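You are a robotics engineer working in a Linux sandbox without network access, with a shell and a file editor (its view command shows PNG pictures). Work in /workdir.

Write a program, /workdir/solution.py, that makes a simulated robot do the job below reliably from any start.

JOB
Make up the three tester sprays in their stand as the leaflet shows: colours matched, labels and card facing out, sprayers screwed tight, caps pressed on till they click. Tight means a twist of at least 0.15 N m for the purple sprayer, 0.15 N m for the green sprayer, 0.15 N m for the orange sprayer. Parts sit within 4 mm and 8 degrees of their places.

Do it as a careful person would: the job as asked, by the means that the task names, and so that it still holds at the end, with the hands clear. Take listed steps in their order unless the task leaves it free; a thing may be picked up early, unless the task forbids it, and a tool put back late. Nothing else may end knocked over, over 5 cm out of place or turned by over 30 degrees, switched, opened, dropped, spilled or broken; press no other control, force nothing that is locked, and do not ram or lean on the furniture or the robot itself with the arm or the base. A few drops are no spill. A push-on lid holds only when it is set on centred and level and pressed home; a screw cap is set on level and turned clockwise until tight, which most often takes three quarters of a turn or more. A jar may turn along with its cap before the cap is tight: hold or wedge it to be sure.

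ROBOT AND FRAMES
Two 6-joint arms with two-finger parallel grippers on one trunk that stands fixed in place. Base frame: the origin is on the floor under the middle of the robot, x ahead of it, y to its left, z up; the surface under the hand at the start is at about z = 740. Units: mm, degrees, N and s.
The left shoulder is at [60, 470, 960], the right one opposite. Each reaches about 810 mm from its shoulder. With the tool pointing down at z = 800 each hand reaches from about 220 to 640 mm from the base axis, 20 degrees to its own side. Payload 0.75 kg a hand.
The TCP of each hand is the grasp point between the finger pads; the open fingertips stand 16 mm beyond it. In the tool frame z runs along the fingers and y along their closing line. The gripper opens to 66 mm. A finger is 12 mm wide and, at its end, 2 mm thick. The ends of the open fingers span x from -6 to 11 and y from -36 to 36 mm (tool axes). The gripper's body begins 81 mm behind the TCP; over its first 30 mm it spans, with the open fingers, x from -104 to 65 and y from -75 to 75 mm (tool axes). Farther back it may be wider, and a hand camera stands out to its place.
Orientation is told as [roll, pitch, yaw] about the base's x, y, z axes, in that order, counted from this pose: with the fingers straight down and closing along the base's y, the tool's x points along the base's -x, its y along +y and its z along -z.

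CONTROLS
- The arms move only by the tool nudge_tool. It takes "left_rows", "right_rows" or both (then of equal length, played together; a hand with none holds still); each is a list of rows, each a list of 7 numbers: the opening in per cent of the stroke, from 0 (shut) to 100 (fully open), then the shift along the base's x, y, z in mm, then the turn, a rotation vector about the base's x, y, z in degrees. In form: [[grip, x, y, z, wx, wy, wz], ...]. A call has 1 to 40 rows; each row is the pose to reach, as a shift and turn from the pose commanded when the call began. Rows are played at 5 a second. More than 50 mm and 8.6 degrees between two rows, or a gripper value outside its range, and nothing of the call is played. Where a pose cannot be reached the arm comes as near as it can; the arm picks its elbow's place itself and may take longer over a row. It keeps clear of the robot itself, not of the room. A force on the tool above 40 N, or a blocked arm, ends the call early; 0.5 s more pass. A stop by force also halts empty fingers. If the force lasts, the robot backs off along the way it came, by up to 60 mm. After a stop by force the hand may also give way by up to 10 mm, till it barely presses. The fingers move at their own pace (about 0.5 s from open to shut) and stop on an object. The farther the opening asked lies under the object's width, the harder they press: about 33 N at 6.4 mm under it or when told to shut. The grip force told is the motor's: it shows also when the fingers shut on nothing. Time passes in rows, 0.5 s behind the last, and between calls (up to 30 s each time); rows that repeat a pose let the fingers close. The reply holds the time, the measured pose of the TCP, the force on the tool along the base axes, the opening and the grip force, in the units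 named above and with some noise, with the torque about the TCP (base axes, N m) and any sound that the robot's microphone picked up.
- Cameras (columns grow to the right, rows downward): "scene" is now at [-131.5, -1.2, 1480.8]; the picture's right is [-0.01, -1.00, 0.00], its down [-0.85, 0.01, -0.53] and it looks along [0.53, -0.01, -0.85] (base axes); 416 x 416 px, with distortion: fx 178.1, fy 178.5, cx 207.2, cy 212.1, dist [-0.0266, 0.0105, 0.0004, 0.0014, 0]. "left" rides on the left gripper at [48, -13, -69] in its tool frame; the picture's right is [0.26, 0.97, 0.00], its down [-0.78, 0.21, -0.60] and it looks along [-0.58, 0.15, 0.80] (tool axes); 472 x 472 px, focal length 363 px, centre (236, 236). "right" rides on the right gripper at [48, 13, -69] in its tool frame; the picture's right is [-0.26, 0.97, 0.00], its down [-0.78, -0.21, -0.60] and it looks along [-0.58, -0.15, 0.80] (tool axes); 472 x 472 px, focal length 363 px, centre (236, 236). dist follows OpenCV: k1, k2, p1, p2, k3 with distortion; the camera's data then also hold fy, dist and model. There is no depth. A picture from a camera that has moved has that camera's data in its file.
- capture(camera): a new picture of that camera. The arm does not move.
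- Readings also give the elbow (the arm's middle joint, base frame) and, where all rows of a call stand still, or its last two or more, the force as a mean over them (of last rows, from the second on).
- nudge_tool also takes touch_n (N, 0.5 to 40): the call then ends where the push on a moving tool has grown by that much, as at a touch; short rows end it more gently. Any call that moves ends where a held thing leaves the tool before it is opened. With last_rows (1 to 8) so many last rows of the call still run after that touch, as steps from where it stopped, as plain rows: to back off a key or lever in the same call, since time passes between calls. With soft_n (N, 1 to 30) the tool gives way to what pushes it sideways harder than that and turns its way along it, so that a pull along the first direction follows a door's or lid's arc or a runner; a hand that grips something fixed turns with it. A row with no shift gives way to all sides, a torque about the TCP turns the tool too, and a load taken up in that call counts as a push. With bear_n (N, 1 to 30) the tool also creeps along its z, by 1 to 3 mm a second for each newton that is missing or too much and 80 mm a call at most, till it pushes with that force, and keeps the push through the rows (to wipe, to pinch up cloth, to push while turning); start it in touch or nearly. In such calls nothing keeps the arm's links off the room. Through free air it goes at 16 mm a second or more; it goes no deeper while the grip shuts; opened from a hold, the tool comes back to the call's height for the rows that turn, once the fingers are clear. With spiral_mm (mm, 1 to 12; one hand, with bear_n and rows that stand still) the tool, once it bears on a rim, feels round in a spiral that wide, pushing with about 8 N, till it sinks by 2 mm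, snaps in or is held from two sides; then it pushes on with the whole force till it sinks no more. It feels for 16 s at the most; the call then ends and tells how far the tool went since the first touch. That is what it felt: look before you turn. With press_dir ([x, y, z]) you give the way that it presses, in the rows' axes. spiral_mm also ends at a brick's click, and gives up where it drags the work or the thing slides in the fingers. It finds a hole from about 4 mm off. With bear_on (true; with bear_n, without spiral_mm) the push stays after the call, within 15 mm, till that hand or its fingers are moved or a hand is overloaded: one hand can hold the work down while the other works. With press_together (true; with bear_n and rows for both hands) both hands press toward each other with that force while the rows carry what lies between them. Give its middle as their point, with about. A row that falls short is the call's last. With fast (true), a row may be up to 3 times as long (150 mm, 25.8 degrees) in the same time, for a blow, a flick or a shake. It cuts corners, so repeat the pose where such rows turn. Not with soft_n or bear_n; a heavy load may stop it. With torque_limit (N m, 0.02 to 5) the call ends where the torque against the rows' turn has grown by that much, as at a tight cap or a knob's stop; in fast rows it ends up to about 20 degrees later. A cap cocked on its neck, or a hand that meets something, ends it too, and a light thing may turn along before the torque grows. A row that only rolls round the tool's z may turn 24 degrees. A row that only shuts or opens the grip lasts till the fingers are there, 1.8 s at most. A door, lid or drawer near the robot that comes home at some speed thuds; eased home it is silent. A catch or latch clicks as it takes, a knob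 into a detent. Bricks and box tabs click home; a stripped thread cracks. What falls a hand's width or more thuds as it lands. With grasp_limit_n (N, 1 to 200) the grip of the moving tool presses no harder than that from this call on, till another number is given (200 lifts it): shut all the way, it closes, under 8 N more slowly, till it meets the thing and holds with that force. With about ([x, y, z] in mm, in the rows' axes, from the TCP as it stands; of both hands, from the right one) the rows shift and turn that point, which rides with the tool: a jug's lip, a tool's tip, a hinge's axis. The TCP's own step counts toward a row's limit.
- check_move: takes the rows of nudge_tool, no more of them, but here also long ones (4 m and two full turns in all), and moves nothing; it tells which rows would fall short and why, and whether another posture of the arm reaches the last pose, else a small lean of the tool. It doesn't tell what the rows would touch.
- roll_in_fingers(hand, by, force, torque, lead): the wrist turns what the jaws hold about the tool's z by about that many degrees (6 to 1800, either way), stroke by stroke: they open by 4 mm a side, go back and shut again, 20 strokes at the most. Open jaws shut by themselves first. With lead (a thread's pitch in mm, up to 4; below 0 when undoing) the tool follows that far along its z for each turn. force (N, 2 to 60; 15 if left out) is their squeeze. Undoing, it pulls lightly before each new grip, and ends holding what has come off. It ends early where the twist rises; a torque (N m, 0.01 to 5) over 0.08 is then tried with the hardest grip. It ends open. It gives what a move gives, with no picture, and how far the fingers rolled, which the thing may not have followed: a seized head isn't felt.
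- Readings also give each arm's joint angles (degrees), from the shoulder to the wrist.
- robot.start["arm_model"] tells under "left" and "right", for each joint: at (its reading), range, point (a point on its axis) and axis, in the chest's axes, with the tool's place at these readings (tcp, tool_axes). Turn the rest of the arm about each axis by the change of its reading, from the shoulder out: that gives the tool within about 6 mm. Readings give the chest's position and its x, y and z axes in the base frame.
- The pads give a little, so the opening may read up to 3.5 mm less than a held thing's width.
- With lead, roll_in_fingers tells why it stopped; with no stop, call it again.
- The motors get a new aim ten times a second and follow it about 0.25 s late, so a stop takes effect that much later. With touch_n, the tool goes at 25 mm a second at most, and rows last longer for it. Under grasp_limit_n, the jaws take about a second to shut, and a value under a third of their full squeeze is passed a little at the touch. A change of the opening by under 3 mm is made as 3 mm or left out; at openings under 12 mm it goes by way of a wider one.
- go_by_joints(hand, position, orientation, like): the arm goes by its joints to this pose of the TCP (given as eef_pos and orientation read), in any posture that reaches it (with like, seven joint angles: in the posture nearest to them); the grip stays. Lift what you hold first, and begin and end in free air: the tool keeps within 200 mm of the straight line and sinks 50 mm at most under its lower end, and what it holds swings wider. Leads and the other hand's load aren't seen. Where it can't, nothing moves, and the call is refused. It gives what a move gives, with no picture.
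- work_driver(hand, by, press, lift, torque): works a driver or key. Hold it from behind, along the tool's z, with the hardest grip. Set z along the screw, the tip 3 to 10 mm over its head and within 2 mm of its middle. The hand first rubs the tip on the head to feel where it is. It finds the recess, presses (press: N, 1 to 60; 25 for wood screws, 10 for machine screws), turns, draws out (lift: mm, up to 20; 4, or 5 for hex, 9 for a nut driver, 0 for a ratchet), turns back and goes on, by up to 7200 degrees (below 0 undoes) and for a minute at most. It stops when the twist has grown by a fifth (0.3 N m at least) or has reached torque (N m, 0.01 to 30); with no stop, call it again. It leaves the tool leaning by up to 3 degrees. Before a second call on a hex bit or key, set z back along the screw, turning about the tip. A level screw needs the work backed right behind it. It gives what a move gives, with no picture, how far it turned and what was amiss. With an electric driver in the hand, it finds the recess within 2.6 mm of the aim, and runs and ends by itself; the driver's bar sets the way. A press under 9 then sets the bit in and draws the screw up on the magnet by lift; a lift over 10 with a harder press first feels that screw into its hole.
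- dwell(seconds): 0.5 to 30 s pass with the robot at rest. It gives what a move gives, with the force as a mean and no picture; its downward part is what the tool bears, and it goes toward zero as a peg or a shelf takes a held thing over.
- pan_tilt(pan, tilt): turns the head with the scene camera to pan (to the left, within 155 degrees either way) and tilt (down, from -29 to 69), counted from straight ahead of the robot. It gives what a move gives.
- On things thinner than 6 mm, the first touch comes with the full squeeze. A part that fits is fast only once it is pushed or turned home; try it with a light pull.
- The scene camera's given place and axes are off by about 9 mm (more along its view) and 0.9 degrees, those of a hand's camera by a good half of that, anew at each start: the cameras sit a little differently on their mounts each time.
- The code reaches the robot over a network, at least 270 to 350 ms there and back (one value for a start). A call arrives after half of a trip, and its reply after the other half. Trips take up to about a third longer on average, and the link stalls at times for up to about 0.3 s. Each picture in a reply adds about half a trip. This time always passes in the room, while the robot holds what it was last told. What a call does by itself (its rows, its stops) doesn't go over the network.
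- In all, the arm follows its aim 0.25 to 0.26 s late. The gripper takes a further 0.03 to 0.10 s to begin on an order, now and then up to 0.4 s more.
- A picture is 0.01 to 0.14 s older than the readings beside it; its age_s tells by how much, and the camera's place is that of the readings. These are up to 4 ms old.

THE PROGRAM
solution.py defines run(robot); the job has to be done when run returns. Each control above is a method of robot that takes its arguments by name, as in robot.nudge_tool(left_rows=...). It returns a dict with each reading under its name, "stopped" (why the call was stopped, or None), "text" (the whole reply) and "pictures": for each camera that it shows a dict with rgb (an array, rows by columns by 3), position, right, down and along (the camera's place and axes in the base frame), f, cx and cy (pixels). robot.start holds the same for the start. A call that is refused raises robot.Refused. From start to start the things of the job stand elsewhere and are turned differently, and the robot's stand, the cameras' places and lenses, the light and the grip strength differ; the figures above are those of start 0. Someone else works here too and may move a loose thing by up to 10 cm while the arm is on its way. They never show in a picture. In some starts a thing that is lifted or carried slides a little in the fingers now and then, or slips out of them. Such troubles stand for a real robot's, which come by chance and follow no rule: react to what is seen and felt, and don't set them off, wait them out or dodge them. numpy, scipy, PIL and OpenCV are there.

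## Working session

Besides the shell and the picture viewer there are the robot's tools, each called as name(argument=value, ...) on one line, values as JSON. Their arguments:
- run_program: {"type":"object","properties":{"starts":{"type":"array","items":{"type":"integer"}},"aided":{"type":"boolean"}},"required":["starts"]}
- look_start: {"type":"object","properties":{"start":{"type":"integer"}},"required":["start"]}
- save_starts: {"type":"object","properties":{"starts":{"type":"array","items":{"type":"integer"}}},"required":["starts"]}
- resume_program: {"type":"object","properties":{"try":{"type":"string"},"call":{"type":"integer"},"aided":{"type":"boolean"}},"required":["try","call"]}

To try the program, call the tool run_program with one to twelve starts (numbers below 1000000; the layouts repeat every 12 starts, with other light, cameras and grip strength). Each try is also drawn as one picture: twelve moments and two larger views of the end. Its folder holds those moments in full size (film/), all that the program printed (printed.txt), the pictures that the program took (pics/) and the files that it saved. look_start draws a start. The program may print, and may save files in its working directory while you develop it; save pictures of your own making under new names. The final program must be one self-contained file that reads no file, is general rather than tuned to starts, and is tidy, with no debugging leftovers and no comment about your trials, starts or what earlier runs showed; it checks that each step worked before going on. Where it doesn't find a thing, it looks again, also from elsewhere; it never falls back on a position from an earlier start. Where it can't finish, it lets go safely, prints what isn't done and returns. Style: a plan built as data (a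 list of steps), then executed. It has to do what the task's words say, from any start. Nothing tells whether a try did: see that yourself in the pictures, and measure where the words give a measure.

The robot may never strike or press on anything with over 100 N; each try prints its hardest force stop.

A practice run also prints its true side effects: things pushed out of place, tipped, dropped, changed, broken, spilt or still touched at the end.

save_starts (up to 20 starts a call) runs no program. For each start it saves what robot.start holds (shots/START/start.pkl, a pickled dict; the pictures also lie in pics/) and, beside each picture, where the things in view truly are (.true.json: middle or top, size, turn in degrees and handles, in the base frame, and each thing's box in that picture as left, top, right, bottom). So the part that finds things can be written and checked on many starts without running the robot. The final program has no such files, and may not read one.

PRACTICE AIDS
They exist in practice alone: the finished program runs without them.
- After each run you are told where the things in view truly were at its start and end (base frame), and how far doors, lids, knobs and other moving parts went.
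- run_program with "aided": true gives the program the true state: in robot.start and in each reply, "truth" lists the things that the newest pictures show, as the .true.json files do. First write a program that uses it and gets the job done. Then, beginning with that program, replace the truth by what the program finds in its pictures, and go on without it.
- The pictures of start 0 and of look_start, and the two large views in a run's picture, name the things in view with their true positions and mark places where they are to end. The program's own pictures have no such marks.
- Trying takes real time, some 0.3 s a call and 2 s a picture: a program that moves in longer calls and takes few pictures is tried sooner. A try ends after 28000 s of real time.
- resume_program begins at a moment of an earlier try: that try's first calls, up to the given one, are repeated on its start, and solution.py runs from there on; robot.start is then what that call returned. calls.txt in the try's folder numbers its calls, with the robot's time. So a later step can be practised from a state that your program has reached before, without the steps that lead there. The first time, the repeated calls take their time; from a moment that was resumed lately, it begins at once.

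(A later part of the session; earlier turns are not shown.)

```bash
cd /workdir && cat src/a_kin.py src/b1_shape.py src/b2_models.py
```

```text
"""Makes up the three tester sprays in their stand.

Units are mm and degrees, in the base frame. Poses are 4 x 4 matrices.
"""
import functools
import itertools

import cv2
import numpy as np
from scipy import ndimage
from scipy.linalg import block_diag
from scipy.spatial import ConvexHull
from scipy.spatial.transform import Rotation

TABLE = 740.0
HANDS = ("left", "right")
COLOURS = ("purple", "green", "orange")
UP = np.array([0.0, 0.0, 1.0])


class Trouble(Exception):
    """A step did not work out."""


# ---------------------------------------------------------------- geometry

def turn_about(axis, angle):
    """Rotation matrices about base axis 0, 1 or 2, one for each angle."""
    angle = np.radians(angle)
    i, j = (axis + 1) % 3, (axis + 2) % 3
    R = np.zeros(np.shape(angle) + (3, 3))
    R[..., axis, axis] = 1
    R[..., i, i] = R[..., j, j] = np.cos(angle)
    R[..., j, i] = np.sin(angle)
    R[..., i, j] = -R[..., j, i]
    return R


def rx(angle):
    return turn_about(0, angle)


def ry(angle):
    return turn_about(1, angle)


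def rz(angle):
    return turn_about(2, angle)


def rot(vector):
    return Rotation.from_rotvec(vector, degrees=True).as_matrix()


def rotvec(R):
    return Rotation.from_matrix(R).as_rotvec(degrees=True)


def pose(p=(0, 0, 0), R=np.eye(3)):
    T = np.zeros(np.broadcast_shapes(np.shape(p)[:-1], np.shape(R)[:-2]) + (4, 4))
    T[..., :3, :3], T[..., :3, 3], T[..., 3, 3] = R, p, 1
    return T


def inv(T):
    return np.linalg.inv(T)


def carry(T, points):
    return np.asarray(points, float) @ np.swapaxes(T[..., :3, :3], -1, -2) + (
        T[..., None, :3, 3] if T.ndim > 2 else T[:3, 3])


def shifted(T, by):
    return pose(by) @ T


def nudged(T, twist):
    """T shifted, and turned about its own origin, along the outer axes."""
    return pose(T[:3, 3] + twist[:3], rot(twist[3:]) @ T[:3, :3])


def offset(T, origin):
    """The twist that nudges origin into T."""
    turn = T[..., :3, :3] @ np.swapaxes(origin[..., :3, :3], -1, -2)
    return np.concatenate([T[..., :3, 3] - origin[..., :3, 3], rotvec(turn)], -1)


def norm(v):
    return np.linalg.norm(v, axis=-1)


def unit(v):
    return np.asarray(v, float) / np.maximum(norm(v), 1e-9)[..., None]


def angle(a, b):
    return np.degrees(np.arccos(np.clip(np.sum(unit(a) * unit(b), -1), -1, 1)))


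def heading(v):
    return np.degrees(np.arctan2(v[..., 1], v[..., 0]))


def wrap(a):
    return (a + 180) % 360 - 180


def along(axis):
    """The least rotation that takes z to this axis."""
    return rz(heading(axis)) @ ry(angle(axis, UP)) @ rz(-heading(axis))


# -------------------------------------------------------------- kinematics

SHOULDER = {"left": np.array([60.0, 470, 960]), "right": np.array([60.0, -470, 960])}
SIDE = {"left": -1, "right": 1}
UPPER_ARM, CRANK, FOREARM, HAND = 305.85, 11.23, 300.0, 199.75
JOINT_LOW = np.array([-150.0, -90, 21, -165, 10, -170])
JOINT_HIGH = np.array([150.0, 67, 165, 165, 121, 170])
MOUNT = {h: pose([47.82, 12.75 * s, -69.65], rz(14.83 * s) @ ry(-36.62) @ rz(90)) for h, s in SIDE.items()}


def links(hand, q):
    """Elbow, wrist and tool pose at the joint angles q."""
    waist, shoulder, elbow, roll, pitch, spin = np.moveaxis(np.asarray(q, float), -1, 0)
    e = SHOULDER[hand] + (rz(waist) @ ry(shoulder + CRANK))[..., 2] * UPPER_ARM
    forearm = rz(waist) @ ry(shoulder + elbow)
    w = e + forearm[..., 2] * FOREARM
    R = forearm @ rz(roll) @ ry(pitch) @ rz(spin)
    return e, w, pose(w + R[..., 2] * HAND, R)


def forward(hand, q):
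    return links(hand, q)[2]


def inverse(hand, T):
    """Joint angles for tool poses; out of reach, the elbow comes out straight."""
    w = T[..., :3, 3] - T[..., :3, 2] * HAND - SHOULDER[hand]
    d = norm(w)
    u, v = (np.degrees(np.arccos(np.clip((a * a + d * d - b * b) / (2 * a * d), -1, 1)))
            for a, b in ((UPPER_ARM, FOREARM), (FOREARM, UPPER_ARM)))
    waist, shoulder, elbow = heading(w), angle(w, UP) - u - CRANK, u + v + CRANK
    M = np.swapaxes(rz(waist) @ ry(shoulder + elbow), -1, -2) @ T[..., :3, :3]
    spin = np.degrees(np.arctan2(M[..., 2, 1], -M[..., 2, 0]))
    return np.stack([waist, shoulder, elbow, heading(M[..., 2]), angle(M[..., 2], UP), spin], -1)


def leeway(q):
    """Degrees left to the nearest joint limit."""
    return np.minimum(q - JOINT_LOW, JOINT_HIGH - q).min(-1)


def jacobian(hand, q, rider=np.eye(4)):
    """The twist of a frame that rides on the tool, for one degree of each joint."""
    return offset(forward(hand, q + 0.01 * np.eye(6)) @ rider, forward(hand, q) @ rider).T / 0.01


def aim_camera(hand, eye, target, spin):
    """The tool pose whose camera looks from eye at target."""
    ahead = unit(np.subtract(target, eye))
    out = rz(heading(np.subtract(eye, SHOULDER[hand])) + spin)[:, 0]
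    down = unit(out - ahead * (out @ ahead))
    return pose(eye, np.transpose([np.cross(down, ahead), down, ahead])) @ inv(MOUNT[hand])


# ------------------------------------------------------------------ shapes

GREY, RED = 3, 4    # picture channels after those of the three colours


class Shape:
    """Convex solids, and the edges that a picture shows of them."""
    FACES = 20

    def __init__(self):
        self.planes = np.zeros((0, self.FACES, 4))
        self.blocks = np.zeros((0, 7))    # middle, half sizes, radius of the upright corners
        self.edges = np.zeros((0, 7))     # point, direction, channel
        self.limbs = []                   # x, y, radius, lower z, upper z, channel

    def solid(self, corners, radius=0.0):
        planes = np.unique(ConvexHull(corners).equations.round(4), axis=0)
        self.planes = np.r_[self.planes, [np.resize(planes, (self.FACES, 4))]]
        low, high = np.min(corners, 0), np.max(corners, 0)
        self.blocks = np.r_[self.blocks, [[*(high + low) / 2, *(high - low) / 2, radius]]]

    def line(self, a, b, channel=GREY, pitch=5):
        a, b = np.array(a, float), np.array(b, float)
        n = max(2, round(norm(b - a) / pitch))
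        points = a + (b - a) * np.linspace(0.5 / n, 1 - 0.5 / n, n)[:, None]
        self.edges = np.r_[self.edges, np.c_[points, np.tile([*unit(b - a), channel], (n, 1))]]

    def loop(self, corners, channel=GREY):
        for a, b in zip(corners, np.roll(corners, 1, axis=0)):
            self.line(a, b, channel)

    def frame(self, xs, ys, z):
        self.loop([(xs[0], ys[0], z), (xs[1], ys[0], z), (xs[1], ys[1], z), (xs[0], ys[1], z)])

    def patch(self, x, ys, zs, channel):
        self.loop([(x, ys[0], zs[0]), (x, ys[1], zs[0]), (x, ys[1], zs[1]), (x, ys[0], zs[1])], channel)

    def ring(self, radius, z, channel=GREY, at=(0, 0), n=28):
        R = rz(np.arange(n) * 360 / n)
        self.edges = np.r_[self.edges, np.c_[R[..., 0] * radius + [*at, z], R[..., 1], np.full(n, channel)]]

    def box(self, xs, ys, zs, top=True, sides=True):
        self.solid(list(itertools.product(xs, ys, zs)))
        if top:
            self.frame(xs, ys, zs[1])
        for corner in itertools.product(xs, ys) if sides else ():
            self.line((*corner, zs[0]), (*corner, zs[1]))

    def cylinder(self, radius, zs, channel=GREY, rims=(0, 1)):
        around = rz(np.arange(16) * 22.5)[..., 0] * radius
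        self.solid(np.concatenate([around + z * UP for z in zs]), radius)
        self.limbs.append((0, 0, radius, *zs, channel))
        for k in rims:
            self.ring(radius, zs[k], channel)

    def outline(self, eye):
        """The edges with the limbs of the round sides, as seen from eye."""
        edges = [self.edges]
        for x, y, radius, low, high, channel in self.limbs:
            to_eye = eye - [x, y, 0]
            swing = np.degrees(np.arccos(min(1, radius / max(norm(to_eye[:2]), 1e-6))))
            n = max(3, round((high - low) / 3))
            for side in (-swing, swing):
                edge = np.tile([*(rz(heading(to_eye) + side)[:, 0] * radius + [x, y, 0]), 0, 0, 1, channel], (n, 1))
                edge[:, 2] = np.linspace(low, high, n + 2)[1:-1]
                edges.append(edge)
        return np.concatenate(edges)

    def hides(self, points, eye, grow=-0.25):
        """Which of the points the solids hide from eye."""
        ray, middles = eye - points, self.blocks[:, :3]
        share = np.clip(np.einsum("nsi,ni->ns", middles - points[:, None], ray) / norm(ray)[:, None] ** 2, 0, 1)
        passing = norm(points[:, None] + share[..., None] * ray[:, None] - middles)
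        n, s = np.nonzero(passing < norm(self.blocks[:, 3:6]) + max(grow, 0))
        planes = self.planes[s]
        start = np.einsum("kfi,ki->kf", planes[..., :3], points[n]) + planes[..., 3] - grow
        slope = np.einsum("kfi,ki->kf", planes[..., :3], ray[n]) + 1e-9
        enter = np.where(slope < 0, -start / slope, 0).max(1, initial=0)
        leave = np.where(slope > 0, -start / slope, 1).min(1, initial=1)
        hidden = np.zeros(len(points), bool)
        hidden[n[enter < leave]] = True
        return hidden

    def distance(self, points):
        """How far the points are from the solids; below zero inside."""
        nearest = np.full(len(points), np.inf)
        for block in self.blocks:
            x, y, z = (abs(points - block[:3]) - block[3:6] + [block[6], block[6], 0]).T
            flat = np.hypot(np.maximum(x, 0), np.maximum(y, 0)) + np.minimum(np.maximum(x, y), 0) - block[6]
            apart = np.hypot(np.maximum(flat, 0), np.maximum(z, 0)) + np.minimum(np.maximum(flat, z), 0)
            nearest = np.minimum(nearest, apart)
        return nearest

    def bounds(self):
        return (self.blocks[:, :3] - self.blocks[:, 3:6]).min(0), (self.blocks[:, :3] + self.blocks[:, 3:6]).max(0)


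def finger_shape(side):
    """A finger in the tool frame, with its inner tip at y = 0."""
    shape, mirror = Shape(), np.array([1, side, 1])
    shape.solid(mirror * [(-1.2, 0, 15.4), (8.6, 0, 15.4), (-1.2, 2, 15.4), (8.6, 2, 15.4), (-24.6, 6.5, -50),
                          (21.8, 6.5, -50), (-24.6, 30.6, -50), (21.8, 30.6, -50)])
    shape.solid(mirror * np.array(list(itertools.product((-30, 28), (6, 31), (-75, -41)))))
    for a, b in (((0, 0, 15.4), (7.4, 0, 15.4)), ((-1.2, 0, 15.4), (-13.86, 3.5, -20)),
                 ((8.56, 2, 15.4), (15.72, 17.47, -20))):
        shape.line(mirror * a, mirror * b, pitch=2)
    return shape


FINGER = {side: finger_shape(side) for side in (-1, 1)}
POCKET_YS, POCKET_FLOOR, POCKET_TOP = (75.0, 0.0, -75.0), 4.0, 30.0
SLOT_X, SLOT_TOP = 51.2, 102.0
NECK_TOP, FLANGE, COLLAR_TOP = 92.0, 36.2, 23.5


def stand_shape(colours):
    """Its origin is on the table under the middle pocket, and it faces -x."""
    shape = Shape()
    shape.box((-36.2, 61.8), (-115.1, 115.1), (0, 3.6), sides=False)
    for side in (-1, 1):
        shape.box((0, 24), (side * 115, side * 137.1), (0, 3), False, False)
        shape.ring(4.8, 5.4, at=(11.9, side * 127.1), n=12)
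    for y, colour in zip(POCKET_YS, colours):
        for wall in ((23.5, 27), (-27, -23.5)):
            shape.box(wall, (y - 27, y + 27), (0, POCKET_TOP), False, False)
            shape.box((-27, 27), np.add(wall, y), (0, POCKET_TOP), False, False)
        for half in (23.5, 27):
            shape.frame((-half, half), (y - half, y + half), POCKET_TOP)
        shape.patch(-27.3, (y - 23.4, y + 23.4), (8.4, 25.8), colour)
    shape.box((45, 57.2), (-59.7, 59.7), (0, 83))
    shape.box((46.3, 56), (-55.5, 55.5), (83, SLOT_TOP))
    shape.frame((48.8, 53.5), (-53, 53), SLOT_TOP)
    return shape


def foot_shape():
    shape = Shape()
    shape.box((-14.4, 14.4), (-58.4, 58.4), (0, 2.8), sides=False)
    shape.box((-4.8, 4.8), (-55.6, 55.6), (2.8, 24))
    return shape


def rack_shape(half_width, height, bore):
    shape = Shape()
    shape.box((-84.8, 84.8), (-half_width, half_width), (0, height))
    for x in (-60, 0, 60):
        shape.ring(bore, height, at=(x, 0), n=16)
    return shape


def card_shape():
    shape = Shape()
    shape.box((-0.5, 0.5), (-50, 50), (0, 55), False, False)
    shape.patch(-0.6, (-49.9, 49.9), (27.8, 54), RED)
    shape.line((0.6, -50, 55), (0.6, 50, 55))
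    return shape


def bottle_shape(colour):
    shape, corner = Shape(), 7.5
    middles = [rz(a) @ [20.5 - corner, 20.5 - corner, 0] for a in (0, 90, 180, 270)]
    shape.solid([m + rz(90 * k + a)[:, 0] * corner + z * UP
                 for k, m in enumerate(middles) for a in (0, 30, 60, 90) for z in (0, 71)], corner)
    shape.limbs += [(*m[:2], corner, 6, 64, GREY) for m in middles]
    shape.cylinder(11, (75, NECK_TOP), rims=(1,))
    shape.ring(8.3, NECK_TOP)
    if colour is not None:
        shape.patch(-20.8, (-17.2, 17.2), (26.4, 63.4), colour)
    return shape


def cartridge_shape(colour):
    shape = Shape()
    shape.cylinder(7.15, (0, FLANGE), colour, rims=(0,))
    shape.cylinder(10.6, (FLANGE, 44), colour)
    return shape


def sprayer_shape(colour):
    """Its origin is in the collar's open end."""
    shape = Shape()
    shape.cylinder(15.4, (0, COLLAR_TOP), colour)
    shape.cylinder(9.65, (COLLAR_TOP, 30), rims=(1,))
    shape.cylinder(7, (30, 43.4), rims=(1,))
    shape.cylinder(1.8, (-57, 0), rims=())
    return shape


def cap_shape(colour):
    """Its origin is in the open end."""
    shape = Shape()
    shape.cylinder(12.75, (0, 25), colour)
    return shape


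SHAPES = {("foot", None): foot_shape(), ("low rack", None): rack_shape(18, 22, 8.3), ("card", None): card_shape(),
          ("high rack", None): rack_shape(22, 60, 4), ("stand", None): stand_shape((0, 1, 2)),
          ("bottle", None): bottle_shape(None)}
SHAPES.update({(kind, colour): make(colour) for colour in range(3) for kind, make in (
    ("bottle", bottle_shape), ("cartridge", cartridge_shape), ("sprayer", sprayer_shape), ("cap", cap_shape))})
```

```bash
cd /workdir && cat src/e_arm.py src/f_plan.py
```

```text
# -------------------------------------------------------------------- arms

OPEN = 66.0
PARKED = np.array([0.0, -20, 110, 0, 90, 0])


def sag(hand, q):
    """How far the joints rest below their aim, for each row of joint angles."""
    def heights(angles):
        elbow, wrist, T = links(hand, angles)
        return np.stack([elbow[..., 2], wrist[..., 2], T[..., 2, 3]], -1)

    levers = np.degrees(heights(q[..., None, :] + 0.01 * np.eye(6)) - heights(q)[..., None, :]) / 10
    return np.sum(levers * [[0, 0, 0], [1.01, 1.22, 0.74], [0, 1.96, 0], [0, 0, 2.48], [0, 0, 1.96], [0, 0, 0]], -1)


def stiction(sags):
    """How far the aim must lead a joint to move it."""
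    return [0.3, 0.13, 0.28, 0.15, 0.13, 0.33] + abs(sags) * [0, 0.52, 0.37, 0, 0, 0]


def subdivide(hand, path, pace):
    """The path of joint angles in steps that one row may make."""
    rows = [path[0]]
    for a, b in zip(path, path[1:]):
        T = forward(hand, np.linspace(a, b, 11))
        steps = offset(T[1:], T[:-1]) * 10 / pace
        rows += list(np.linspace(a, b, int(max(norm(steps[:, :3]).max() / 34, norm(steps[:, 3:]).max() / 6)) + 2)[1:])
    return np.array(rows)


class Arm:
    """Moves one arm along true poses, making up for its sag and friction."""
    COMPLIANCE = np.array([0.3, 0.3, 0.3, 1.0, 1.0, 2.0])    # degrees for each N m

    def __init__(self, robot, hand, calibration):
        self.robot, self.hand, self.calibration = robot, hand, calibration
        self.opening, self.tweak, self.bias, self.heard = OPEN, np.zeros(6), np.zeros(6), ""
        self.read(robot.start)
        self.guess_aim()

    def read(self, reply):
        R = Rotation.from_euler("xyz", reply[self.hand + "_orientation"], degrees=True).as_matrix()
        self.q = inverse(self.hand, pose(reply[self.hand + "_eef_pos"], R * [-1, 1, -1])) + self.tweak
        self.gap, self.squeeze = reply[self.hand + "_finger_gap"], reply[self.hand + "_grasp_force"]
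        self.force, self.torque = np.array(reply[self.hand + "_ft_force"]), np.array(reply[self.hand + "_ft_torque"])
        self.heard += reply["text"]

    def guess_aim(self):
        self.aim, self.bias, self.trust = self.q + sag(self.hand, self.q), np.zeros(6), 0

    @property
    def T(self):
        return self.calibration.tool(self.hand, self.q)

    @property
    def parked(self):
        return abs(self.q - PARKED).max() < 6

    def angles(self, T):
        return self.calibration.angles(self.hand, T)

    def reset(self):
        """Goes to the parking place from any posture."""
        T = forward(self.hand, PARKED)
        angles = Rotation.from_matrix(T[:3, :3] * [-1, 1, -1]).as_euler("xyz", degrees=True)
        self.read(self.robot.go_by_joints(hand=self.hand, position=T[:3, 3].tolist(), orientation=angles.tolist()))
        self.aim, self.bias, self.trust = PARKED, np.zeros(6), 3

    def play(self, aims, **options):
        for first in range(0, len(aims), 25):
            some = aims[first:first + 25]
            twists = offset(forward(self.hand, some), forward(self.hand, self.aim))
            rows = np.c_[np.full(len(some), 100 * self.opening / OPEN), twists].tolist()
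            reply = self.robot.nudge_tool(**{self.hand + "_rows": rows}, **options)
            self.read(reply)
            self.aim = some[-1]
            if reply["stopped"]:
                self.guess_aim()
                raise Trouble(f"the {self.hand} arm was stopped: {reply['stopped']}")

    def follow(self, path, pace=1.0, push=None, **options):
        """Goes through these joint angles; push is a force and torque (N, N m) to bear at the same time."""
        rows = subdivide(self.hand, [self.q, *path], pace)
        moves, sags = np.diff(rows, axis=0), sag(self.hand, rows)
        ways = np.clip(np.r_[moves[:1], moves] / 0.04, -1, 1)
        aims = rows + sags + ways * stiction(sags) + self.bias
        if push is not None:
            J = jacobian(self.hand, rows[-1])
            aims[1:] += self.COMPLIANCE * (np.degrees(J[:3].T @ push[:3]) / 1000 + J[3:].T @ push[3:])
        self.play(aims, **options)
        if push is None:
            self.trust = min(self.trust + 1, 4)
            self.bias += (abs(moves[-1]) > 0.1) * np.clip(rows[-1] - self.q, -0.6, 0.6) / self.trust

    def line(self, T, step=12.0, **options):
        """Goes straight to a pose."""
        start = self.T
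        twist = offset(T, start)
        count = int(max(norm(twist[:3]) / step, norm(twist[3:]) / 5)) + 1
        path = self.angles(np.array([nudged(start, twist * (k + 1) / count) for k in range(count)]))
        if leeway(path).min() < -3:
            raise Trouble(f"the {self.hand} arm cannot reach there")
        self.follow(path, **options)

    def settle(self, T, within=0.7, point=(0, 0, 0), tries=4):
        """Goes to a pose, and corrects till a point of the tool is that near its place."""
        for _ in range(tries):
            self.line(T)
            if norm(carry(self.T, point) - carry(T, point)) < within:
                break

    def jaws(self, opening, force=200):
        self.opening = opening
        self.play(np.tile(self.aim, (3 if opening else 6, 1)), grasp_limit_n=force)

    def look(self):
        view = View(self.hand, self.robot.capture(camera=self.hand)["pictures"][self.hand], self.gap)
        self.tweak, self.q = self.tweak + view.q - self.q, view.q
        self.calibration.pose_view(view)
        return view


# ---------------------------------------------------------------- planning

PAD = np.array([3.2, 0, 15.4])    # the middle between the fingertips, in the tool frame
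BACK_OFF = 36.0


def finger_balls():
    rows = []
    for back in (0, 3, 6.5, 10.5, 15, 20, 26, 33, 41, 50, 60, 72, 86):
        wide = min(back, 65)
        xs, ys = np.linspace(-1.2 - 0.358 * wide, 8.6 + 0.202 * wide, 4), np.linspace(0.099 * wide, 2 + 0.437 * wide, 3)
        rows += [(x, y, 15.4 - back, 0.05 * back) for x in xs for y in ys if x in xs[[0, 3]] or y != ys[1]]
    return np.array(rows)


FINGER_BALLS = finger_balls()
BODY_BALLS = np.array([(x, y, -91, 14) for x in (-12, 5) for y in range(-66, 67, 22)]
                      + [(x, 0, -107, 27) for x in (-45, -65, -88)] + [(53.5, y, -82, 17) for y in (-12, 12)]
                      + [(28, 0, -98, 18), (0, -25, -122, 30), (0, 25, -122, 30), (0, 0, -160, 40), (0, 0, -200, 42)], float)


def hand_balls(gap):
    """Balls (x, y, z, radius in the tool frame) that cover the gripper."""
    finger = FINGER_BALLS + [0, gap / 2, 0, 0]
    return np.r_[finger, finger * [1, -1, 1, 1], BODY_BALLS]


def part_balls(part):
    """Balls (in the part's frame) that roughly fill it."""
    balls = []
    for block in part.shape.blocks:
        radius = min(max(block[3:6].min(), 2.5), 11)
        spans = np.maximum(block[3:6] - radius, 0)
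        grid = itertools.product(*(np.linspace(-s, s, int(np.ceil(2 * s / max(radius, 6))) + 1) for s in spans))
        balls += [(*block[:3] + point, radius) for point in grid]
    return np.array(balls)


class Grasps:
    """The ways to hold a kind of part. Along the second axis of poses lie those that its symmetry makes alike."""
    SECTIONS = {    # height on the part, width there, reaches of the fingertips past that place, cost
        "bottle": [(85, 22, (7,), 0)],
        "cartridge": [(40.5, 21.2, (3, 6), 0), (26, 14.3, (3,), 2)],
        "sprayer": [(13, 30.8, (3, 8), 0), (18, 30.8, (7,), 0.2), (5, 30.8, (5,), 0.4), (-15, 3.6, (6,), 5),
                    (-40, 3.6, (6,), 7)],
        "cap": [(15, 25.5, (3, 8), 0), (8, 25.5, (5,), 0.5)]}

    def __init__(self, kind):
        leans, turns = np.arange(-170.0, 181, 10), np.arange(0, 360.0, 15)
        if kind == "card":
            ways = [(pose([0, y, 48], rz(turn) @ ry(180 - lean)), 1, 8, abs(y) / 40)
                    for y in (-40, -20, 0, 20, 40) for turn in (90, -90) for lean in leans if abs(lean) < 85]
            turns = np.zeros(1)
        else:
            ways = [(pose(height * UP, ry(180 - lean)), width, reach, cost + (reach < 4) * 0.7)
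                    for height, width, reaches, cost in self.SECTIONS[kind] for reach in reaches for lean in leans
                    if kind != "bottle" or abs(lean) < 95]
        poses = np.array([T @ pose(reach * UP - PAD) for T, _, reach, _ in ways])
        self.widths, self.costs = np.array([(width, cost) for _, width, _, cost in ways]).T
        self.poses = pose(R=rz(turns)) @ poses[:, None]
        if kind == "bottle":
            self.poses = self.poses.reshape(-1, 1, 4, 4)
            self.widths, self.costs = np.repeat(self.widths, len(turns)), np.repeat(self.costs, len(turns))
        shape = SHAPES[kind, None if kind == "card" else 0]
        for k, (T, width) in enumerate(zip(self.poses[:, 0], self.widths)):
            balls = hand_balls(width + 3)
            if (shape.distance(carry(T, balls[:, :3])) - balls[:, 3] * (balls[:, 2] < -25)).min() < 1.2:
                self.costs[k] = np.inf


GRASPS = {kind: Grasps(kind) for kind in ("bottle", "cartridge", "sprayer", "cap", "card")}
LIFT = {"bottle": 40, "cartridge": 48, "sprayer": 85, "cap": 32, "card": 36}


class Planner:
    """Chooses grasps, ways and viewpoints that keep clear of what is on the bench."""

    def __init__(self, calibration, bodies, clutter):
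        self.calibration, self.bodies, self.clutter = calibration, bodies, clutter

    def room(self, T, balls, skip=(), most=30.0):
        """For each pose, how far these balls stay from all else. The table and the stand may be brushed."""
        points = carry(T.reshape(-1, 4, 4), balls[:, :3]).reshape(-1, 3)
        radii = np.resize(balls[:, 3], len(points))
        room = np.minimum(points[:, 2] - TABLE + 3, self.clutter.distance(points)) - radii
        low = np.flatnonzero(points[:, 2] - radii < TABLE + 170 + most)
        for body in self.bodies:
            if all(body is not other for other in skip):
                local = carry(inv(body.T), points[low])
                near = np.maximum(body.shape.bounds[0] - local, local - body.shape.bounds[1]).max(1) < radii[low] + most
                apart = body.shape.distance(local[near]) - radii[low[near]] + (body.kind == "stand")
                room[low[near]] = np.minimum(room[low[near]], apart)
        return np.minimum(room.reshape(*T.shape[:-2], len(balls)).min(-1), most)

    def forearm_room(self, hand, q):
        elbow, wrist, _ = links(hand, q)
        return self.room(pose([wrist + share * (elbow - wrist) for share in (0.2, 0.45)]), np.array([[0, 0, 0, 34.0]])).min(0)

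    def access(self, hand, T, width, lift, skip):
        """The cost of holding something with the tool at each of these poses; infinite where it cannot be done.

        With skip None, only the table counts as an obstacle.
        """
        balls, cost = hand_balls(width + 9), np.full(len(T), np.inf)
        ok = np.flatnonzero((T[:, 2, 2] < 0.05) & (norm(T[:, :3, 3] - HAND * T[:, :3, 2] - SHOULDER[hand]) < 615))
        room = np.minimum((T[ok, 2, :3] @ balls[:, :3].T - balls[:, 3]).min(1) + T[ok, 2, 3] - TABLE + 3, 14)
        ok, room = ok[room > 1.5], room[room > 1.5]
        stops = np.array([T[ok], T[ok] @ pose(-BACK_OFF * UP), shifted(T[ok], lift * UP)])
        q = self.calibration.angles(hand, stops)
        spare = np.where(np.ptp(q, axis=0).max(1) < 50, leeway(q).min(0), -1)
        for back in (0, BACK_OFF / 2, BACK_OFF) if skip is not None else ():
            alive = (room > 1.5) & (spare > 2)
            room[alive] = np.minimum(room[alive], self.room(stops[0, alive] @ pose(-back * UP), balls, skip, 14))
        if skip is not None:
            room = np.minimum(room, self.forearm_room(hand, q[0]))
        tilt = angle(T[ok, :3, 2], -UP)
        cost[ok] = np.where((room > 1.5) & (spare > 2), 12 / room.clip(1) + 8 / spare.clip(1) + (tilt / 55) ** 2
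                            + (T[ok, 2, 1] / 0.4) ** 2 + abs(q[0, :, 5]) / 250, np.inf)
        return cost

    def grasp_costs(self, part, place, tight, skip):
        """Costs by hand, way and turn of holding the part at this place."""
        grasps, lift = GRASPS[part.kind], LIFT[part.kind] if tight else 25
        costs = np.full((2,) + grasps.poses.shape[:2], np.inf)
        for hand, cost in zip(HANDS, costs):
            for width in np.unique(grasps.widths):
                ways = (grasps.widths == width) & np.isfinite(grasps.costs)
                T = (place @ grasps.poses[ways]).reshape(-1, 4, 4)
                cost[ways] = self.access(hand, T, width, lift, skip).reshape(-1, cost.shape[1])
        return costs + grasps.costs[:, None] / 2

    def free_spots(self, part, count):
        """Places on the table with room round them, spread out, those nearest to both arms first."""
        spots = np.array(list(itertools.product(range(270, 640, 20), range(-500, 300, 20), [TABLE])))
        room = self.room(pose(spots), np.array([[0, 0, 90, 0.0], [0, 0, 60, 0], [0, 0, 130, 0]]), [part], 90)
        flat = pose(spots + 87 * UP)
        room = np.minimum(room, self.room(flat, np.array([[0, 0, 0, 0.0]]), [part], 90))
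        for body in self.bodies:
            if body is not part:
                room = np.minimum(room, body.shape.distance(carry(inv(body.T), spots + 12 * UP)))
        worth = np.where(room > 42, room.clip(0, 75) * 3 - norm(spots[:, :2] - [320, 0]), -np.inf)
        chosen = []
        while len(chosen) < count and worth.max() > -np.inf:
            chosen.append(spots[worth.argmax()])
            worth[norm(spots - chosen[-1]) < 50 + 15 * len(chosen)] = -np.inf
        return chosen

    def rests(self, part):
        """Where the part may be put down on its way: (pose, whether it sits in a hole, cost)."""
        rests = []
        for spot in self.free_spots(part, 6) if part.kind != "card" else ():
            if part.kind == "bottle":
                rests += [(pose(spot, rz(turn)), False, 0) for turn in range(0, 360, 45)]
            elif part.kind != "sprayer":
                rests.append((pose(spot), False, 0))
            if part.kind == "sprayer" or (part.kind != "bottle" and part.axis[2] < 0.7):
                lying = pose(part.shape.blocks[:, 3].max() * UP, ry(90)) @ pose(-part.shape.blocks[0, 2] * UP)
                rests += [(pose(spot, rz(turn)) @ lying, False, 1) for turn in range(0, 360, 60)]
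        rack, height = {"sprayer": ("high rack", 60), "cartridge": ("low rack", 4)}.get(part.kind, ("", 0))
        rests += [(body.T @ pose([x, 0, height]), True, 1.5) for body in self.bodies if body.kind == rack for x in (-60, 0, 60)]
        balls = part_balls(part)
        return [rest for rest in rests if self.room(
            shifted(rest[0], 8 * UP * (not rest[1])), balls, [part] + [b for b in self.bodies if b.kind == rack and rest[1]]) > 6 - 6 * rest[1]]

    def route(self, part, goal):
        """The first leg of the cheapest way to the goal, or with no goal to any rest: cost, hand, grasp at
        both ends, width, place, and whether the part sits in a hole there."""
        places = [(part.T, part.p[2] > TABLE + 2 and part.axis[2] > 0.9, 0)] + [(goal, True, 0)] * (goal is not None)
        costs = [self.grasp_costs(part, T, tight, [part]) for T, tight, _ in places]
        checked = set(range(len(places)))
        if costs[0].min() < np.inf and (goal is None or (costs[0].min(2) + costs[1].min(2)).min() > 11):
            places += self.rests(part)
            costs += [self.grasp_costs(part, T, tight, None) for T, tight, _ in places[len(costs):]]
        while True:
            best = np.array([c.min(2).ravel() for c in costs])
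            legs = np.array([(b + best).min(1) for b in best]) + [toll + 2 for _, _, toll in places]
            legs[:, 0] = np.inf
            left = np.where((np.arange(len(places)) == 1) | (goal is None), 0, np.inf)
            for _ in range(3):
                left = np.minimum(left, (legs + left).min(1))
            stops = [(legs[0] + left).argmin()]
            while 0 < left[stops[-1]] < np.inf:
                stops.append((legs[stops[-1]] + left).argmin())
            if checked.issuperset(stops):
                break
            for k in set(stops) - checked:
                costs[k] = self.grasp_costs(part, *places[k][:2], [part])
                checked.add(k)
        to, grasps = stops[0], GRASPS[part.kind]
        hand, way = np.unravel_index((best[0] + best[to]).argmin(), costs[0].shape[:2])
        ends = [grasps.poses[way, costs[k][hand, way].argmin()] for k in (0, to)]
        return legs[0, to] + left[to], HANDS[hand], *ends, grasps.widths[way], *places[to][:2]

    def way(self, hand, start, end, balls, skip=()):
        """Joint angles to go through from start to end with these balls on the tool."""
        def raised(q, by):
            return np.clip(q - by * np.array([0, 1, -0.35, 0, -0.65, 0]), JOINT_LOW + 1, JOINT_HIGH - 1)

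        lifts = (0, 6, 13, 22, 34)
        paths = [[start, raised(start, a), raised(end, b), end] for a in lifts for b in lifts]
        paths += [[start, raised(start, a), np.r_[start[0], PARKED[1:]], np.r_[end[0], PARKED[1:]], raised(end, a), end]
                  for a in lifts[1:4]]
        worth = []
        for path in paths:
            rows = subdivide(hand, path, 0.6)
            T = self.calibration.tool(hand, rows)
            room = np.minimum(self.room(T, balls, skip), self.forearm_room(hand, rows))
            steps = norm(np.diff(T[:, :3, 3], axis=0))
            gone = np.r_[0, np.cumsum(steps)]
            wanted = np.minimum(28, np.minimum(room[0] + 0.25 * gone, room[-1] + 0.25 * (gone[-1] - gone)) - 2)
            worth.append((min(0, (room - wanted).min()), -len(T), room[1:-1].min(initial=30) - min(room[0], room[-1], 4)))
        best = max(range(len(paths)), key=lambda k: worth[k])
        if worth[best][2] < -3:
            raise Trouble(f"the {hand} arm has no clear way")
        return paths[best][1:]

    def viewpoint(self, part, points, arms, taken, facing=None):
        """The hand and joint angles for a good look at the points, from another side than the eyes already taken."""
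        target, best = points.mean(0), (-np.inf, None, None)
        eyes = np.array([target + rz(turn) @ ry(90 - height)[:, 2] * far for turn in range(0, 360, 20)
                         for height in (25, 40, 55, 72) for far in (165, 215, 280)])
        others = [b for b in self.bodies if b is not part and norm(b.middle - target) < b.radius + 200]
        worth = np.array([np.mean(~np.any([b.shape.hides(carry(inv(b.T), points), carry(inv(b.T), eye)) for b in others]
                                          + [self.clutter.distance(points + 0.2 * (eye - points)) < 0], 0)) for eye in eyes])
        worth -= norm(eyes - target) / 600 + sum(np.exp(-(angle(eyes - target, eye - target) / 35) ** 2) for eye in taken)
        if facing is not None:
            worth += 1.5 * np.minimum(unit(eyes - target) @ facing, 0.7)
        for hand, arm in arms.items():
            T = np.array([[aim_camera(hand, eye, target, spin) for spin in (0, 70, -70, 140, -140)] for eye in eyes])
            q = self.calibration.angles(hand, T)
            value = np.where(leeway(q) > 5, worth[:, None] - abs(q - arm.q).max(-1) / 400, -np.inf)
            value -= 0.15 * any(not other.parked for other in arms.values() if other is not arm)
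            for k in zip(*np.unravel_index(np.argsort(-value, axis=None)[:150], value.shape)):
                if value[k] > best[0] and min(self.room(T[k], hand_balls(OPEN)), self.forearm_room(hand, q[k])) > 24:
                    best = (value[k], hand, q[k])
        if best[1] is None:
            raise Trouble(f"there is no way to look at the {part}")
        return best[1:]
```

```bash
cd /workdir && cat src/g_bench.py src/h_job.py dev/rec.py dev/e4.py
```

```text
# ----------------------------------------------------------------- looking

TOUR = {
    "left": [(2, 0, 109, -8, 56, 142), (-50, -4, 115, 41, 51, 124), (-68, 28, 71, 35, 63, 146), (-56, 35, 62, 40, 58, 134),
             (-49, 50, 35, 37, 67, 145), (-38, 29, 66, 34, 69, 148), (-37, 34, 58, 35, 70, 66), (-41, 31, 56, -1, 77, -4),
             (-52, 30, 63, -4, 78, -16), (-34, 38, 61, -35, 61, -119), (-51, 14, 82, 1, 106, -4)],
    "right": [(43, -13, 124, -14, 83, 8), (23, 37, 56, -35, 105, -81), (41, 29, 69, -31, 61, -154), (63, 37, 56, -44, 93, -108),
              (63, 30, 70, -7, 109, 2), (44, 33, 58, -17, 83, 7), (-5, 20, 83, 6, 101, -13), (12, 29, 66, 37, 72, 95),
              (30, 48, 45, 30, 52, 141), (5, 40, 52, 25, 64, 159), (-8, 42, 48, 36, 66, 143), (-15, 26, 73, 26, 61, 133),
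              (19, 1, 112, 35, 56, 110), (1, -5, 115, 28, 69, 77)]}
ROUND = ("cartridge", "sprayer", "cap")


class Bench:
    """What the robot knows of the bench, and how it finds that out."""

    def __init__(self, robot):
        self.calibration, self.bodies = Calibration(), []
        self.arms = {hand: Arm(robot, hand, self.calibration) for hand in HANDS}
        self.planner = self.stand = self.pockets = None

    def get(self, kind, colour=None):
        return next((b for b in self.bodies if (b.kind, b.colour) == (kind, colour)), None)

    def besides(self, part):
        return [b for b in self.bodies if b is not part]

    def travel(self, arm, q, part=None, grasp=None):
        """Takes an arm, and the part that it holds, to these joint angles, once the other arm is out of the way."""
        for other in self.arms.values():
            if other is not arm and not other.parked:
                other.follow(self.planner.way(other.hand, other.q, PARKED, hand_balls(other.opening)))
        balls = hand_balls(arm.gap)
        if part is not None:
            held = part_balls(part)
            balls = np.r_[balls, np.c_[carry(inv(grasp), held[:, :3]), held[:, 3]]]
        arm.follow(self.planner.way(arm.hand, arm.q, q, balls, [part]))

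    def tour(self):
        """Pictures of the whole bench."""
        views = []
        for arm in self.arms.values():
            for q in TOUR[arm.hand]:
                arm.follow([np.array(q, float)])
                views.append(arm.look())
            arm.follow([PARKED])
        return views

    def survey(self):
        """Calibrates the cameras and finds the things."""
        for arm in self.arms.values():
            arm.reset()
        views = self.tour()
        self.calibration.take_in(views)
        cloud = self.calibration.from_features()
        place = outline_places(views, SHAPES["stand", None], POCKET_TOP, np.arange(-30, 31, 3.0))[0][1]
        self.stand = Body("stand", None, place)
        fit(self.stand, views, [], (4, 4, 4, 0.5, 0.5, 3))
        yaw = heading(self.stand.T[:3, 0])
        self.stand.T = pose([*self.stand.p[:2], TABLE], rz(yaw))
        self.calibration.from_edges(self.stand, [], (10, 7, 5, 3, 2, 2))
        self.bodies.append(self.stand)
        for kind, level in (("high rack", 60), ("low rack", 22)):
            rack, score = find_fixture(views, kind, level, yaw + np.array([-4, 0, 4]), self.bodies)
            self.bodies += [rack] * int(score > 0.5)
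        card, score = find_card(views, yaw, self.bodies)
        foot = Body("foot", None, pose([*card.p[:2], TABLE], rz(heading(card.T[:3, 0]))))
        note("card", card, score=score, foot=fit(foot, views, self.bodies + [card], ON_TABLE), at=foot.p - card.p)
        self.bodies += [foot, card]
        self.pockets = read_pockets(views, self.stand, self.bodies)
        self.stand.shape = stand_shape(self.pockets)
        bottles = find_bottles(views, self.bodies)[:3]
        self.bodies += bottles
        for bottle in bottles:
            read_label(views, bottle, self.bodies)
        for colour in range(3):
            self.bodies += [part for merit, part in guess_round_parts(views, colour, ROUND, self.bodies) if merit > 1.2]
        clutter = Clutter(views, carry(self.calibration.trunk(), cloud), self.bodies)
        self.planner = Planner(self.calibration, self.bodies, clutter)

    def looks(self, part, count, facing=None):
        """Pictures of a part from several sides."""
        views, points = [], carry(part.T, part.shape.edges[::4, :3])
        for _ in range(count):
            hand, q = self.planner.viewpoint(part, points, self.arms, [v.eye for v in views], facing)
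            self.travel(self.arms[hand], q)
            if self.arms[hand].opening < OPEN:
                self.arms[hand].jaws(OPEN)
            views.append(self.arms[hand].look())
        return views


# ---------------------------------------------------------------- handling

SQUEEZE = {"bottle": 20, "cartridge": 15, "sprayer": 20, "cap": 12, "card": 20}
ENTRY = {"bottle": 26, "cartridge": 36.2, "sprayer": 72, "cap": 20, "card": 19}


def held_doubt(part, tool, shift, turn):
    """How sure a part's pose in the fingers is, as an information matrix."""
    at_pads = np.eye(6)
    at_pads[:3, 3:] = np.radians(np.cross(np.eye(3), carry(tool, PAD - 5 * UP) - part.p)).T
    rows = block_diag(tool[:3, :3].T, tool[:3, :3].T) @ at_pads / np.array([shift, 0.5, shift, 2, turn, 2])[:, None]
    return rows.T @ rows


class Handling(Bench):
    """Takes parts and puts them down."""

    def widest(self, part, T, width):
        """The widest opening with which the fingers can come to this pose."""
        stops = T @ pose(np.outer([0, -BACK_OFF / 2, -BACK_OFF], UP))
        gaps = np.minimum(width + np.array([30, 22, 15, 9]), OPEN)
        rooms = np.array([self.planner.room(stops, hand_balls(gap), [part], 6).min() for gap in gaps])
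        return gaps[np.argmax(rooms > rooms.max() - 0.5)]

    def above(self, arm, T, height):
        """The pose raised by that much, or as far as the arm reaches."""
        raised = shifted(T, np.outer(np.linspace(height, 0, 9), UP))
        return raised[np.argmax(leeway(arm.angles(raised)) > 1)]

    def take(self, part, arm, grasp, width):
        """Grips the part and lifts it. Returns the tool's pose in the part's frame."""
        near = part.T @ grasp @ pose(-BACK_OFF * UP)
        self.travel(arm, arm.angles(self.above(arm, near, 45)))
        if self.planner.room(arm.T, hand_balls(OPEN)) > 5:
            arm.jaws(OPEN)
        views = [arm.look()]
        arm.opening = self.widest(part, part.T @ grasp, width)
        arm.line(near)
        views.append(arm.look())
        believed = part.T
        score = fit(part, views, self.bodies, (1.5, 1.5, 0.8, 2, 2, 3), (10, 7, 4, 2.5, 2))
        note("take", part, score=score, moved=offset(part.T, believed))
        if score < 0.35:
            raise Trouble(f"the {part} is not where it was")
        arm.settle(part.T @ grasp @ pose(-14 * UP), 1.2)
        arm.settle(part.T @ grasp, 1.0, tries=3)
        grasp = inv(part.T) @ arm.T
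        arm.jaws(0, SQUEEZE[part.kind])
        note("gripped", part, gap=arm.gap, squeeze=arm.squeeze, grasp=offset(inv(part.T) @ arm.T, grasp))
        if not width - 4.5 < arm.gap < width + 3:
            raise Trouble(f"the fingers missed the {part}")
        arm.line(self.above(arm, arm.T, max(LIFT[part.kind], 45)), pace=0.4)
        return self.look_in_hand(part, arm, grasp)

    def look_in_hand(self, part, arm, grasp):
        """The grasp as a picture shows it."""
        view = arm.look()
        part.T = view.tool @ inv(grasp)
        score = fit(part, [view], self.bodies, held_doubt(part, view.tool, 2, 6), (16, 11, 7, 4, 2.5, 2))
        note("in hand", part, score=score, moved=offset(inv(view.tool) @ part.T, inv(grasp)), gap=arm.gap)
        return inv(part.T) @ view.tool

    def put(self, part, arm, grasp, planned, place, tight):
        """Sets the held part down at the place, with the tool near its planned pose, and lets go."""
        def tool_pose():
            if part.kind not in ROUND:
                return place @ grasp
            turn = planned[:3, :3] @ grasp[:3, :3].T
            return place @ pose(R=rz(np.degrees(np.arctan2(turn[1, 0] - turn[0, 1], turn[0, 0] + turn[1, 1])))) @ grasp

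        entry = ENTRY[part.kind] if tight else 0
        self.travel(arm, arm.angles(self.above(arm, tool_pose(), entry + 22)), part, grasp)
        grasp = self.look_in_hand(part, arm, grasp)
        tip = carry(inv(grasp), [0, 0, part.shape.bounds[0][2]])
        arm.settle(shifted(tool_pose(), (entry + 3) * UP), 0.7, tip)
        grasp = self.look_in_hand(part, arm, grasp)
        for height in [h for h in (entry - 5, entry - 20, entry - 50, 8) if h > 7] + [3 if part.kind == "cartridge" else 0]:
            arm.line(shifted(tool_pose(), height * UP), pace=0.3)
            note("down", part, height=height, off=offset(arm.T @ inv(grasp), shifted(tool_pose() @ inv(grasp), height * UP)),
                 force=arm.force)
        part.T = arm.T @ inv(grasp)
        arm.jaws(min(self.widest(part, arm.T, arm.gap), arm.gap + 14))
        arm.line(arm.T @ pose(-BACK_OFF * UP), pace=0.5)
        arm.opening = max(arm.opening, OPEN * (self.planner.room(self.above(arm, arm.T, 30), hand_balls(OPEN)) > 5))
        arm.line(self.above(arm, arm.T, 30))
        part.T = tool_pose() @ inv(grasp)
        score = fit(part, [arm.look()], self.bodies, (2, 2, 1, 2, 2, 4), (10, 7, 4, 2.5, 2))
        note("put", part, score=score, off=part.p - place[:3, 3], lean=angle(part.axis, place[:3, 2]))

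    def bring(self, part, goal):
        """Brings the part to the goal, by way of rests where one grasp will not do."""
        for _ in range(4):
            cost, hand, first, last, width, place, tight = self.planner.route(part, goal)
            note("route", part, cost=cost, hand=hand, lean=angle(first[:3, 2], -UP), to=place[:3, 3])
            if not np.isfinite(cost):
                raise Trouble(f"there is no way to move the {part}")
            arm = self.arms[hand]
            self.put(part, arm, self.take(part, arm, first, width), last, place, tight)
            if place is goal or goal is None:
                return

# ---- dev recorder
import pickle,time,traceback,base64,zlib
np.set_printoptions(precision=1,suppress=True,linewidth=200)
class Rec:
    def __init__(s,robot):
        global REC
        REC=s;s.robot=robot;s.Refused=robot.Refused;s.start=robot.start;s.log=[('start',{},s.slim(robot.start),0)];s.t0=time.time();s.looks=[];s.snaps={};s.truth=None;s.job=None;s.base=0;s.clock=0
    def slim(s,o):
        o={k:v for k,v in o.items() if k not in('pictures','arm_model')}
        if 'text' in o: o['text']='\n'.join(l for l in o['text'].split('\n') if l.split(':')[0] not in o and 'joints allow' not in l)
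        return o
    def __getattr__(s,name):
        def call(**k):
            try: o=getattr(s.robot,name)(**k)
            except s.Refused as e:
                s.log.append((name,k,{'refused':str(e)},time.time()-s.t0));raise
            s.log.append((name,k,s.slim(o),time.time()-s.t0));s.truth=o.get('truth') if name=='capture' else None;s.clock=o.get('clock',s.clock)
            if s.log[-1][2].get('text','').strip() and name!='capture': print('   [%d] >>'%s.n,s.log[-1][2]['text'].strip()[:300].replace('\n',' / '))
            return o
        return call
    @property
    def n(s): return s.base+len(s.log)-1
    def save(s): pickle.dump(dict(log=s.log,looks=s.looks,snaps=s.snaps,field=s.job.planner.clutter.field.astype(np.float16) if s.job and s.job.planner else None),open('log.pkl','wb'))
def bodies_state(job): return [(b.kind,b.colour,b.T.copy()) for b in job.bodies]
def snap(tag):
    j=REC.job;c=j.calibration;K=c.KEPT
    REC.snaps[tag]=dict(call=REC.n,x=c.x[:K].copy(),info=np.linalg.inv(np.linalg.inv(c.info)[:K,:K]),bodies=bodies_state(j),pockets=j.pockets,
        arms={h:{k:v for k,v in a.__dict__.items() if k not in('robot','calibration','heard')} for h,a in j.arms.items()},extra={k:set(v) for k,v in j.__dict__.items() if isinstance(v,set)})
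    print(f'== {tag} call {REC.n} t={REC.clock:.0f}')
def restore(job,blob):
    S,filled=pickle.loads(zlib.decompress(base64.b64decode(blob)));c=job.calibration;c.x=np.array(S['x']);c.mean=c.x.copy();c.info=np.array(S['info']);REC.base=S['call']
    job.bodies[:]=[Body(k,col,np.array(T)) for k,col,T in S['bodies']];job.stand=job.bodies[0];job.pockets=S['pockets'];job.__dict__.update(S['extra'])
    for h,a in job.arms.items(): a.__dict__.update(S['arms'][h])
    C=Clutter.__new__(Clutter);C.field=ndimage.distance_transform_edt(~filled,10.)-5;job.planner=Planner(c,job.bodies,C)
_look=Arm.look
def look(arm):
    v=_look(arm);REC.looks.append(dict(call=REC.n,hand=v.hand,gap=v.gap,T=v.T.copy(),tool=v.tool.copy(),bodies=bodies_state(REC.job),truth=REC.truth));return v
Arm.look=look
TNAMES={**{('bottle',i):b+' tester bottle' for i,b in enumerate(('lavender','lime','sandal'))},('card',None):'tester card',
 **{(k,i):c+n for i,c in enumerate(COLOURS) for n,k in((' scent cartridge','cartridge'),(' sprayer','sprayer'),(' spray cap','cap'))}}
def note(what,part=None,**k):
    s=f'[{REC.n}] {what} {part or ""} '+' '.join(f'{a}={v:.2f}' if isinstance(v,(float,np.floating)) else f'{a}={v}' for a,v in k.items())
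    for t in REC.truth or []:
        if part is not None and t['name']==TNAMES.get((part.kind,part.colour)):
            s+=f" TRUE mine-{part.middle-t['centre']} tilt {t['tilt']}/{angle(part.axis,UP):.1f} yaw {t['yaw']:.0f}"+(f"/{wrap(heading(part.T[:3,0])-90):.0f}" if part.kind in('bottle','card') else '')
    print(s)
def run(robot):
  r=Rec(robot)
  try:
    j=r.job=Handling(r);j.survey();print([(str(b),b.middle.round()) for b in j.bodies])
    for b in j.bodies:
        if b.kind=='cap' and b.axis[2]<0: b.T=end_for_end(b).T
    snap('survey')
    for kind,z in(('bottle',0),('cartridge',NECK_TOP-FLANGE),('sprayer',80)):
        for c in range(3):
            goal=j.stand.T@pose([0,POCKET_YS[c],POCKET_FLOOR]) if kind=='bottle' else pose(j.get('bottle',c).p+z*UP)
            j.bring(j.get(kind,c),goal);snap(f'{kind}{c}')
  except Exception: traceback.print_exc(file=__import__('sys').stdout)
  finally: r.save()
```

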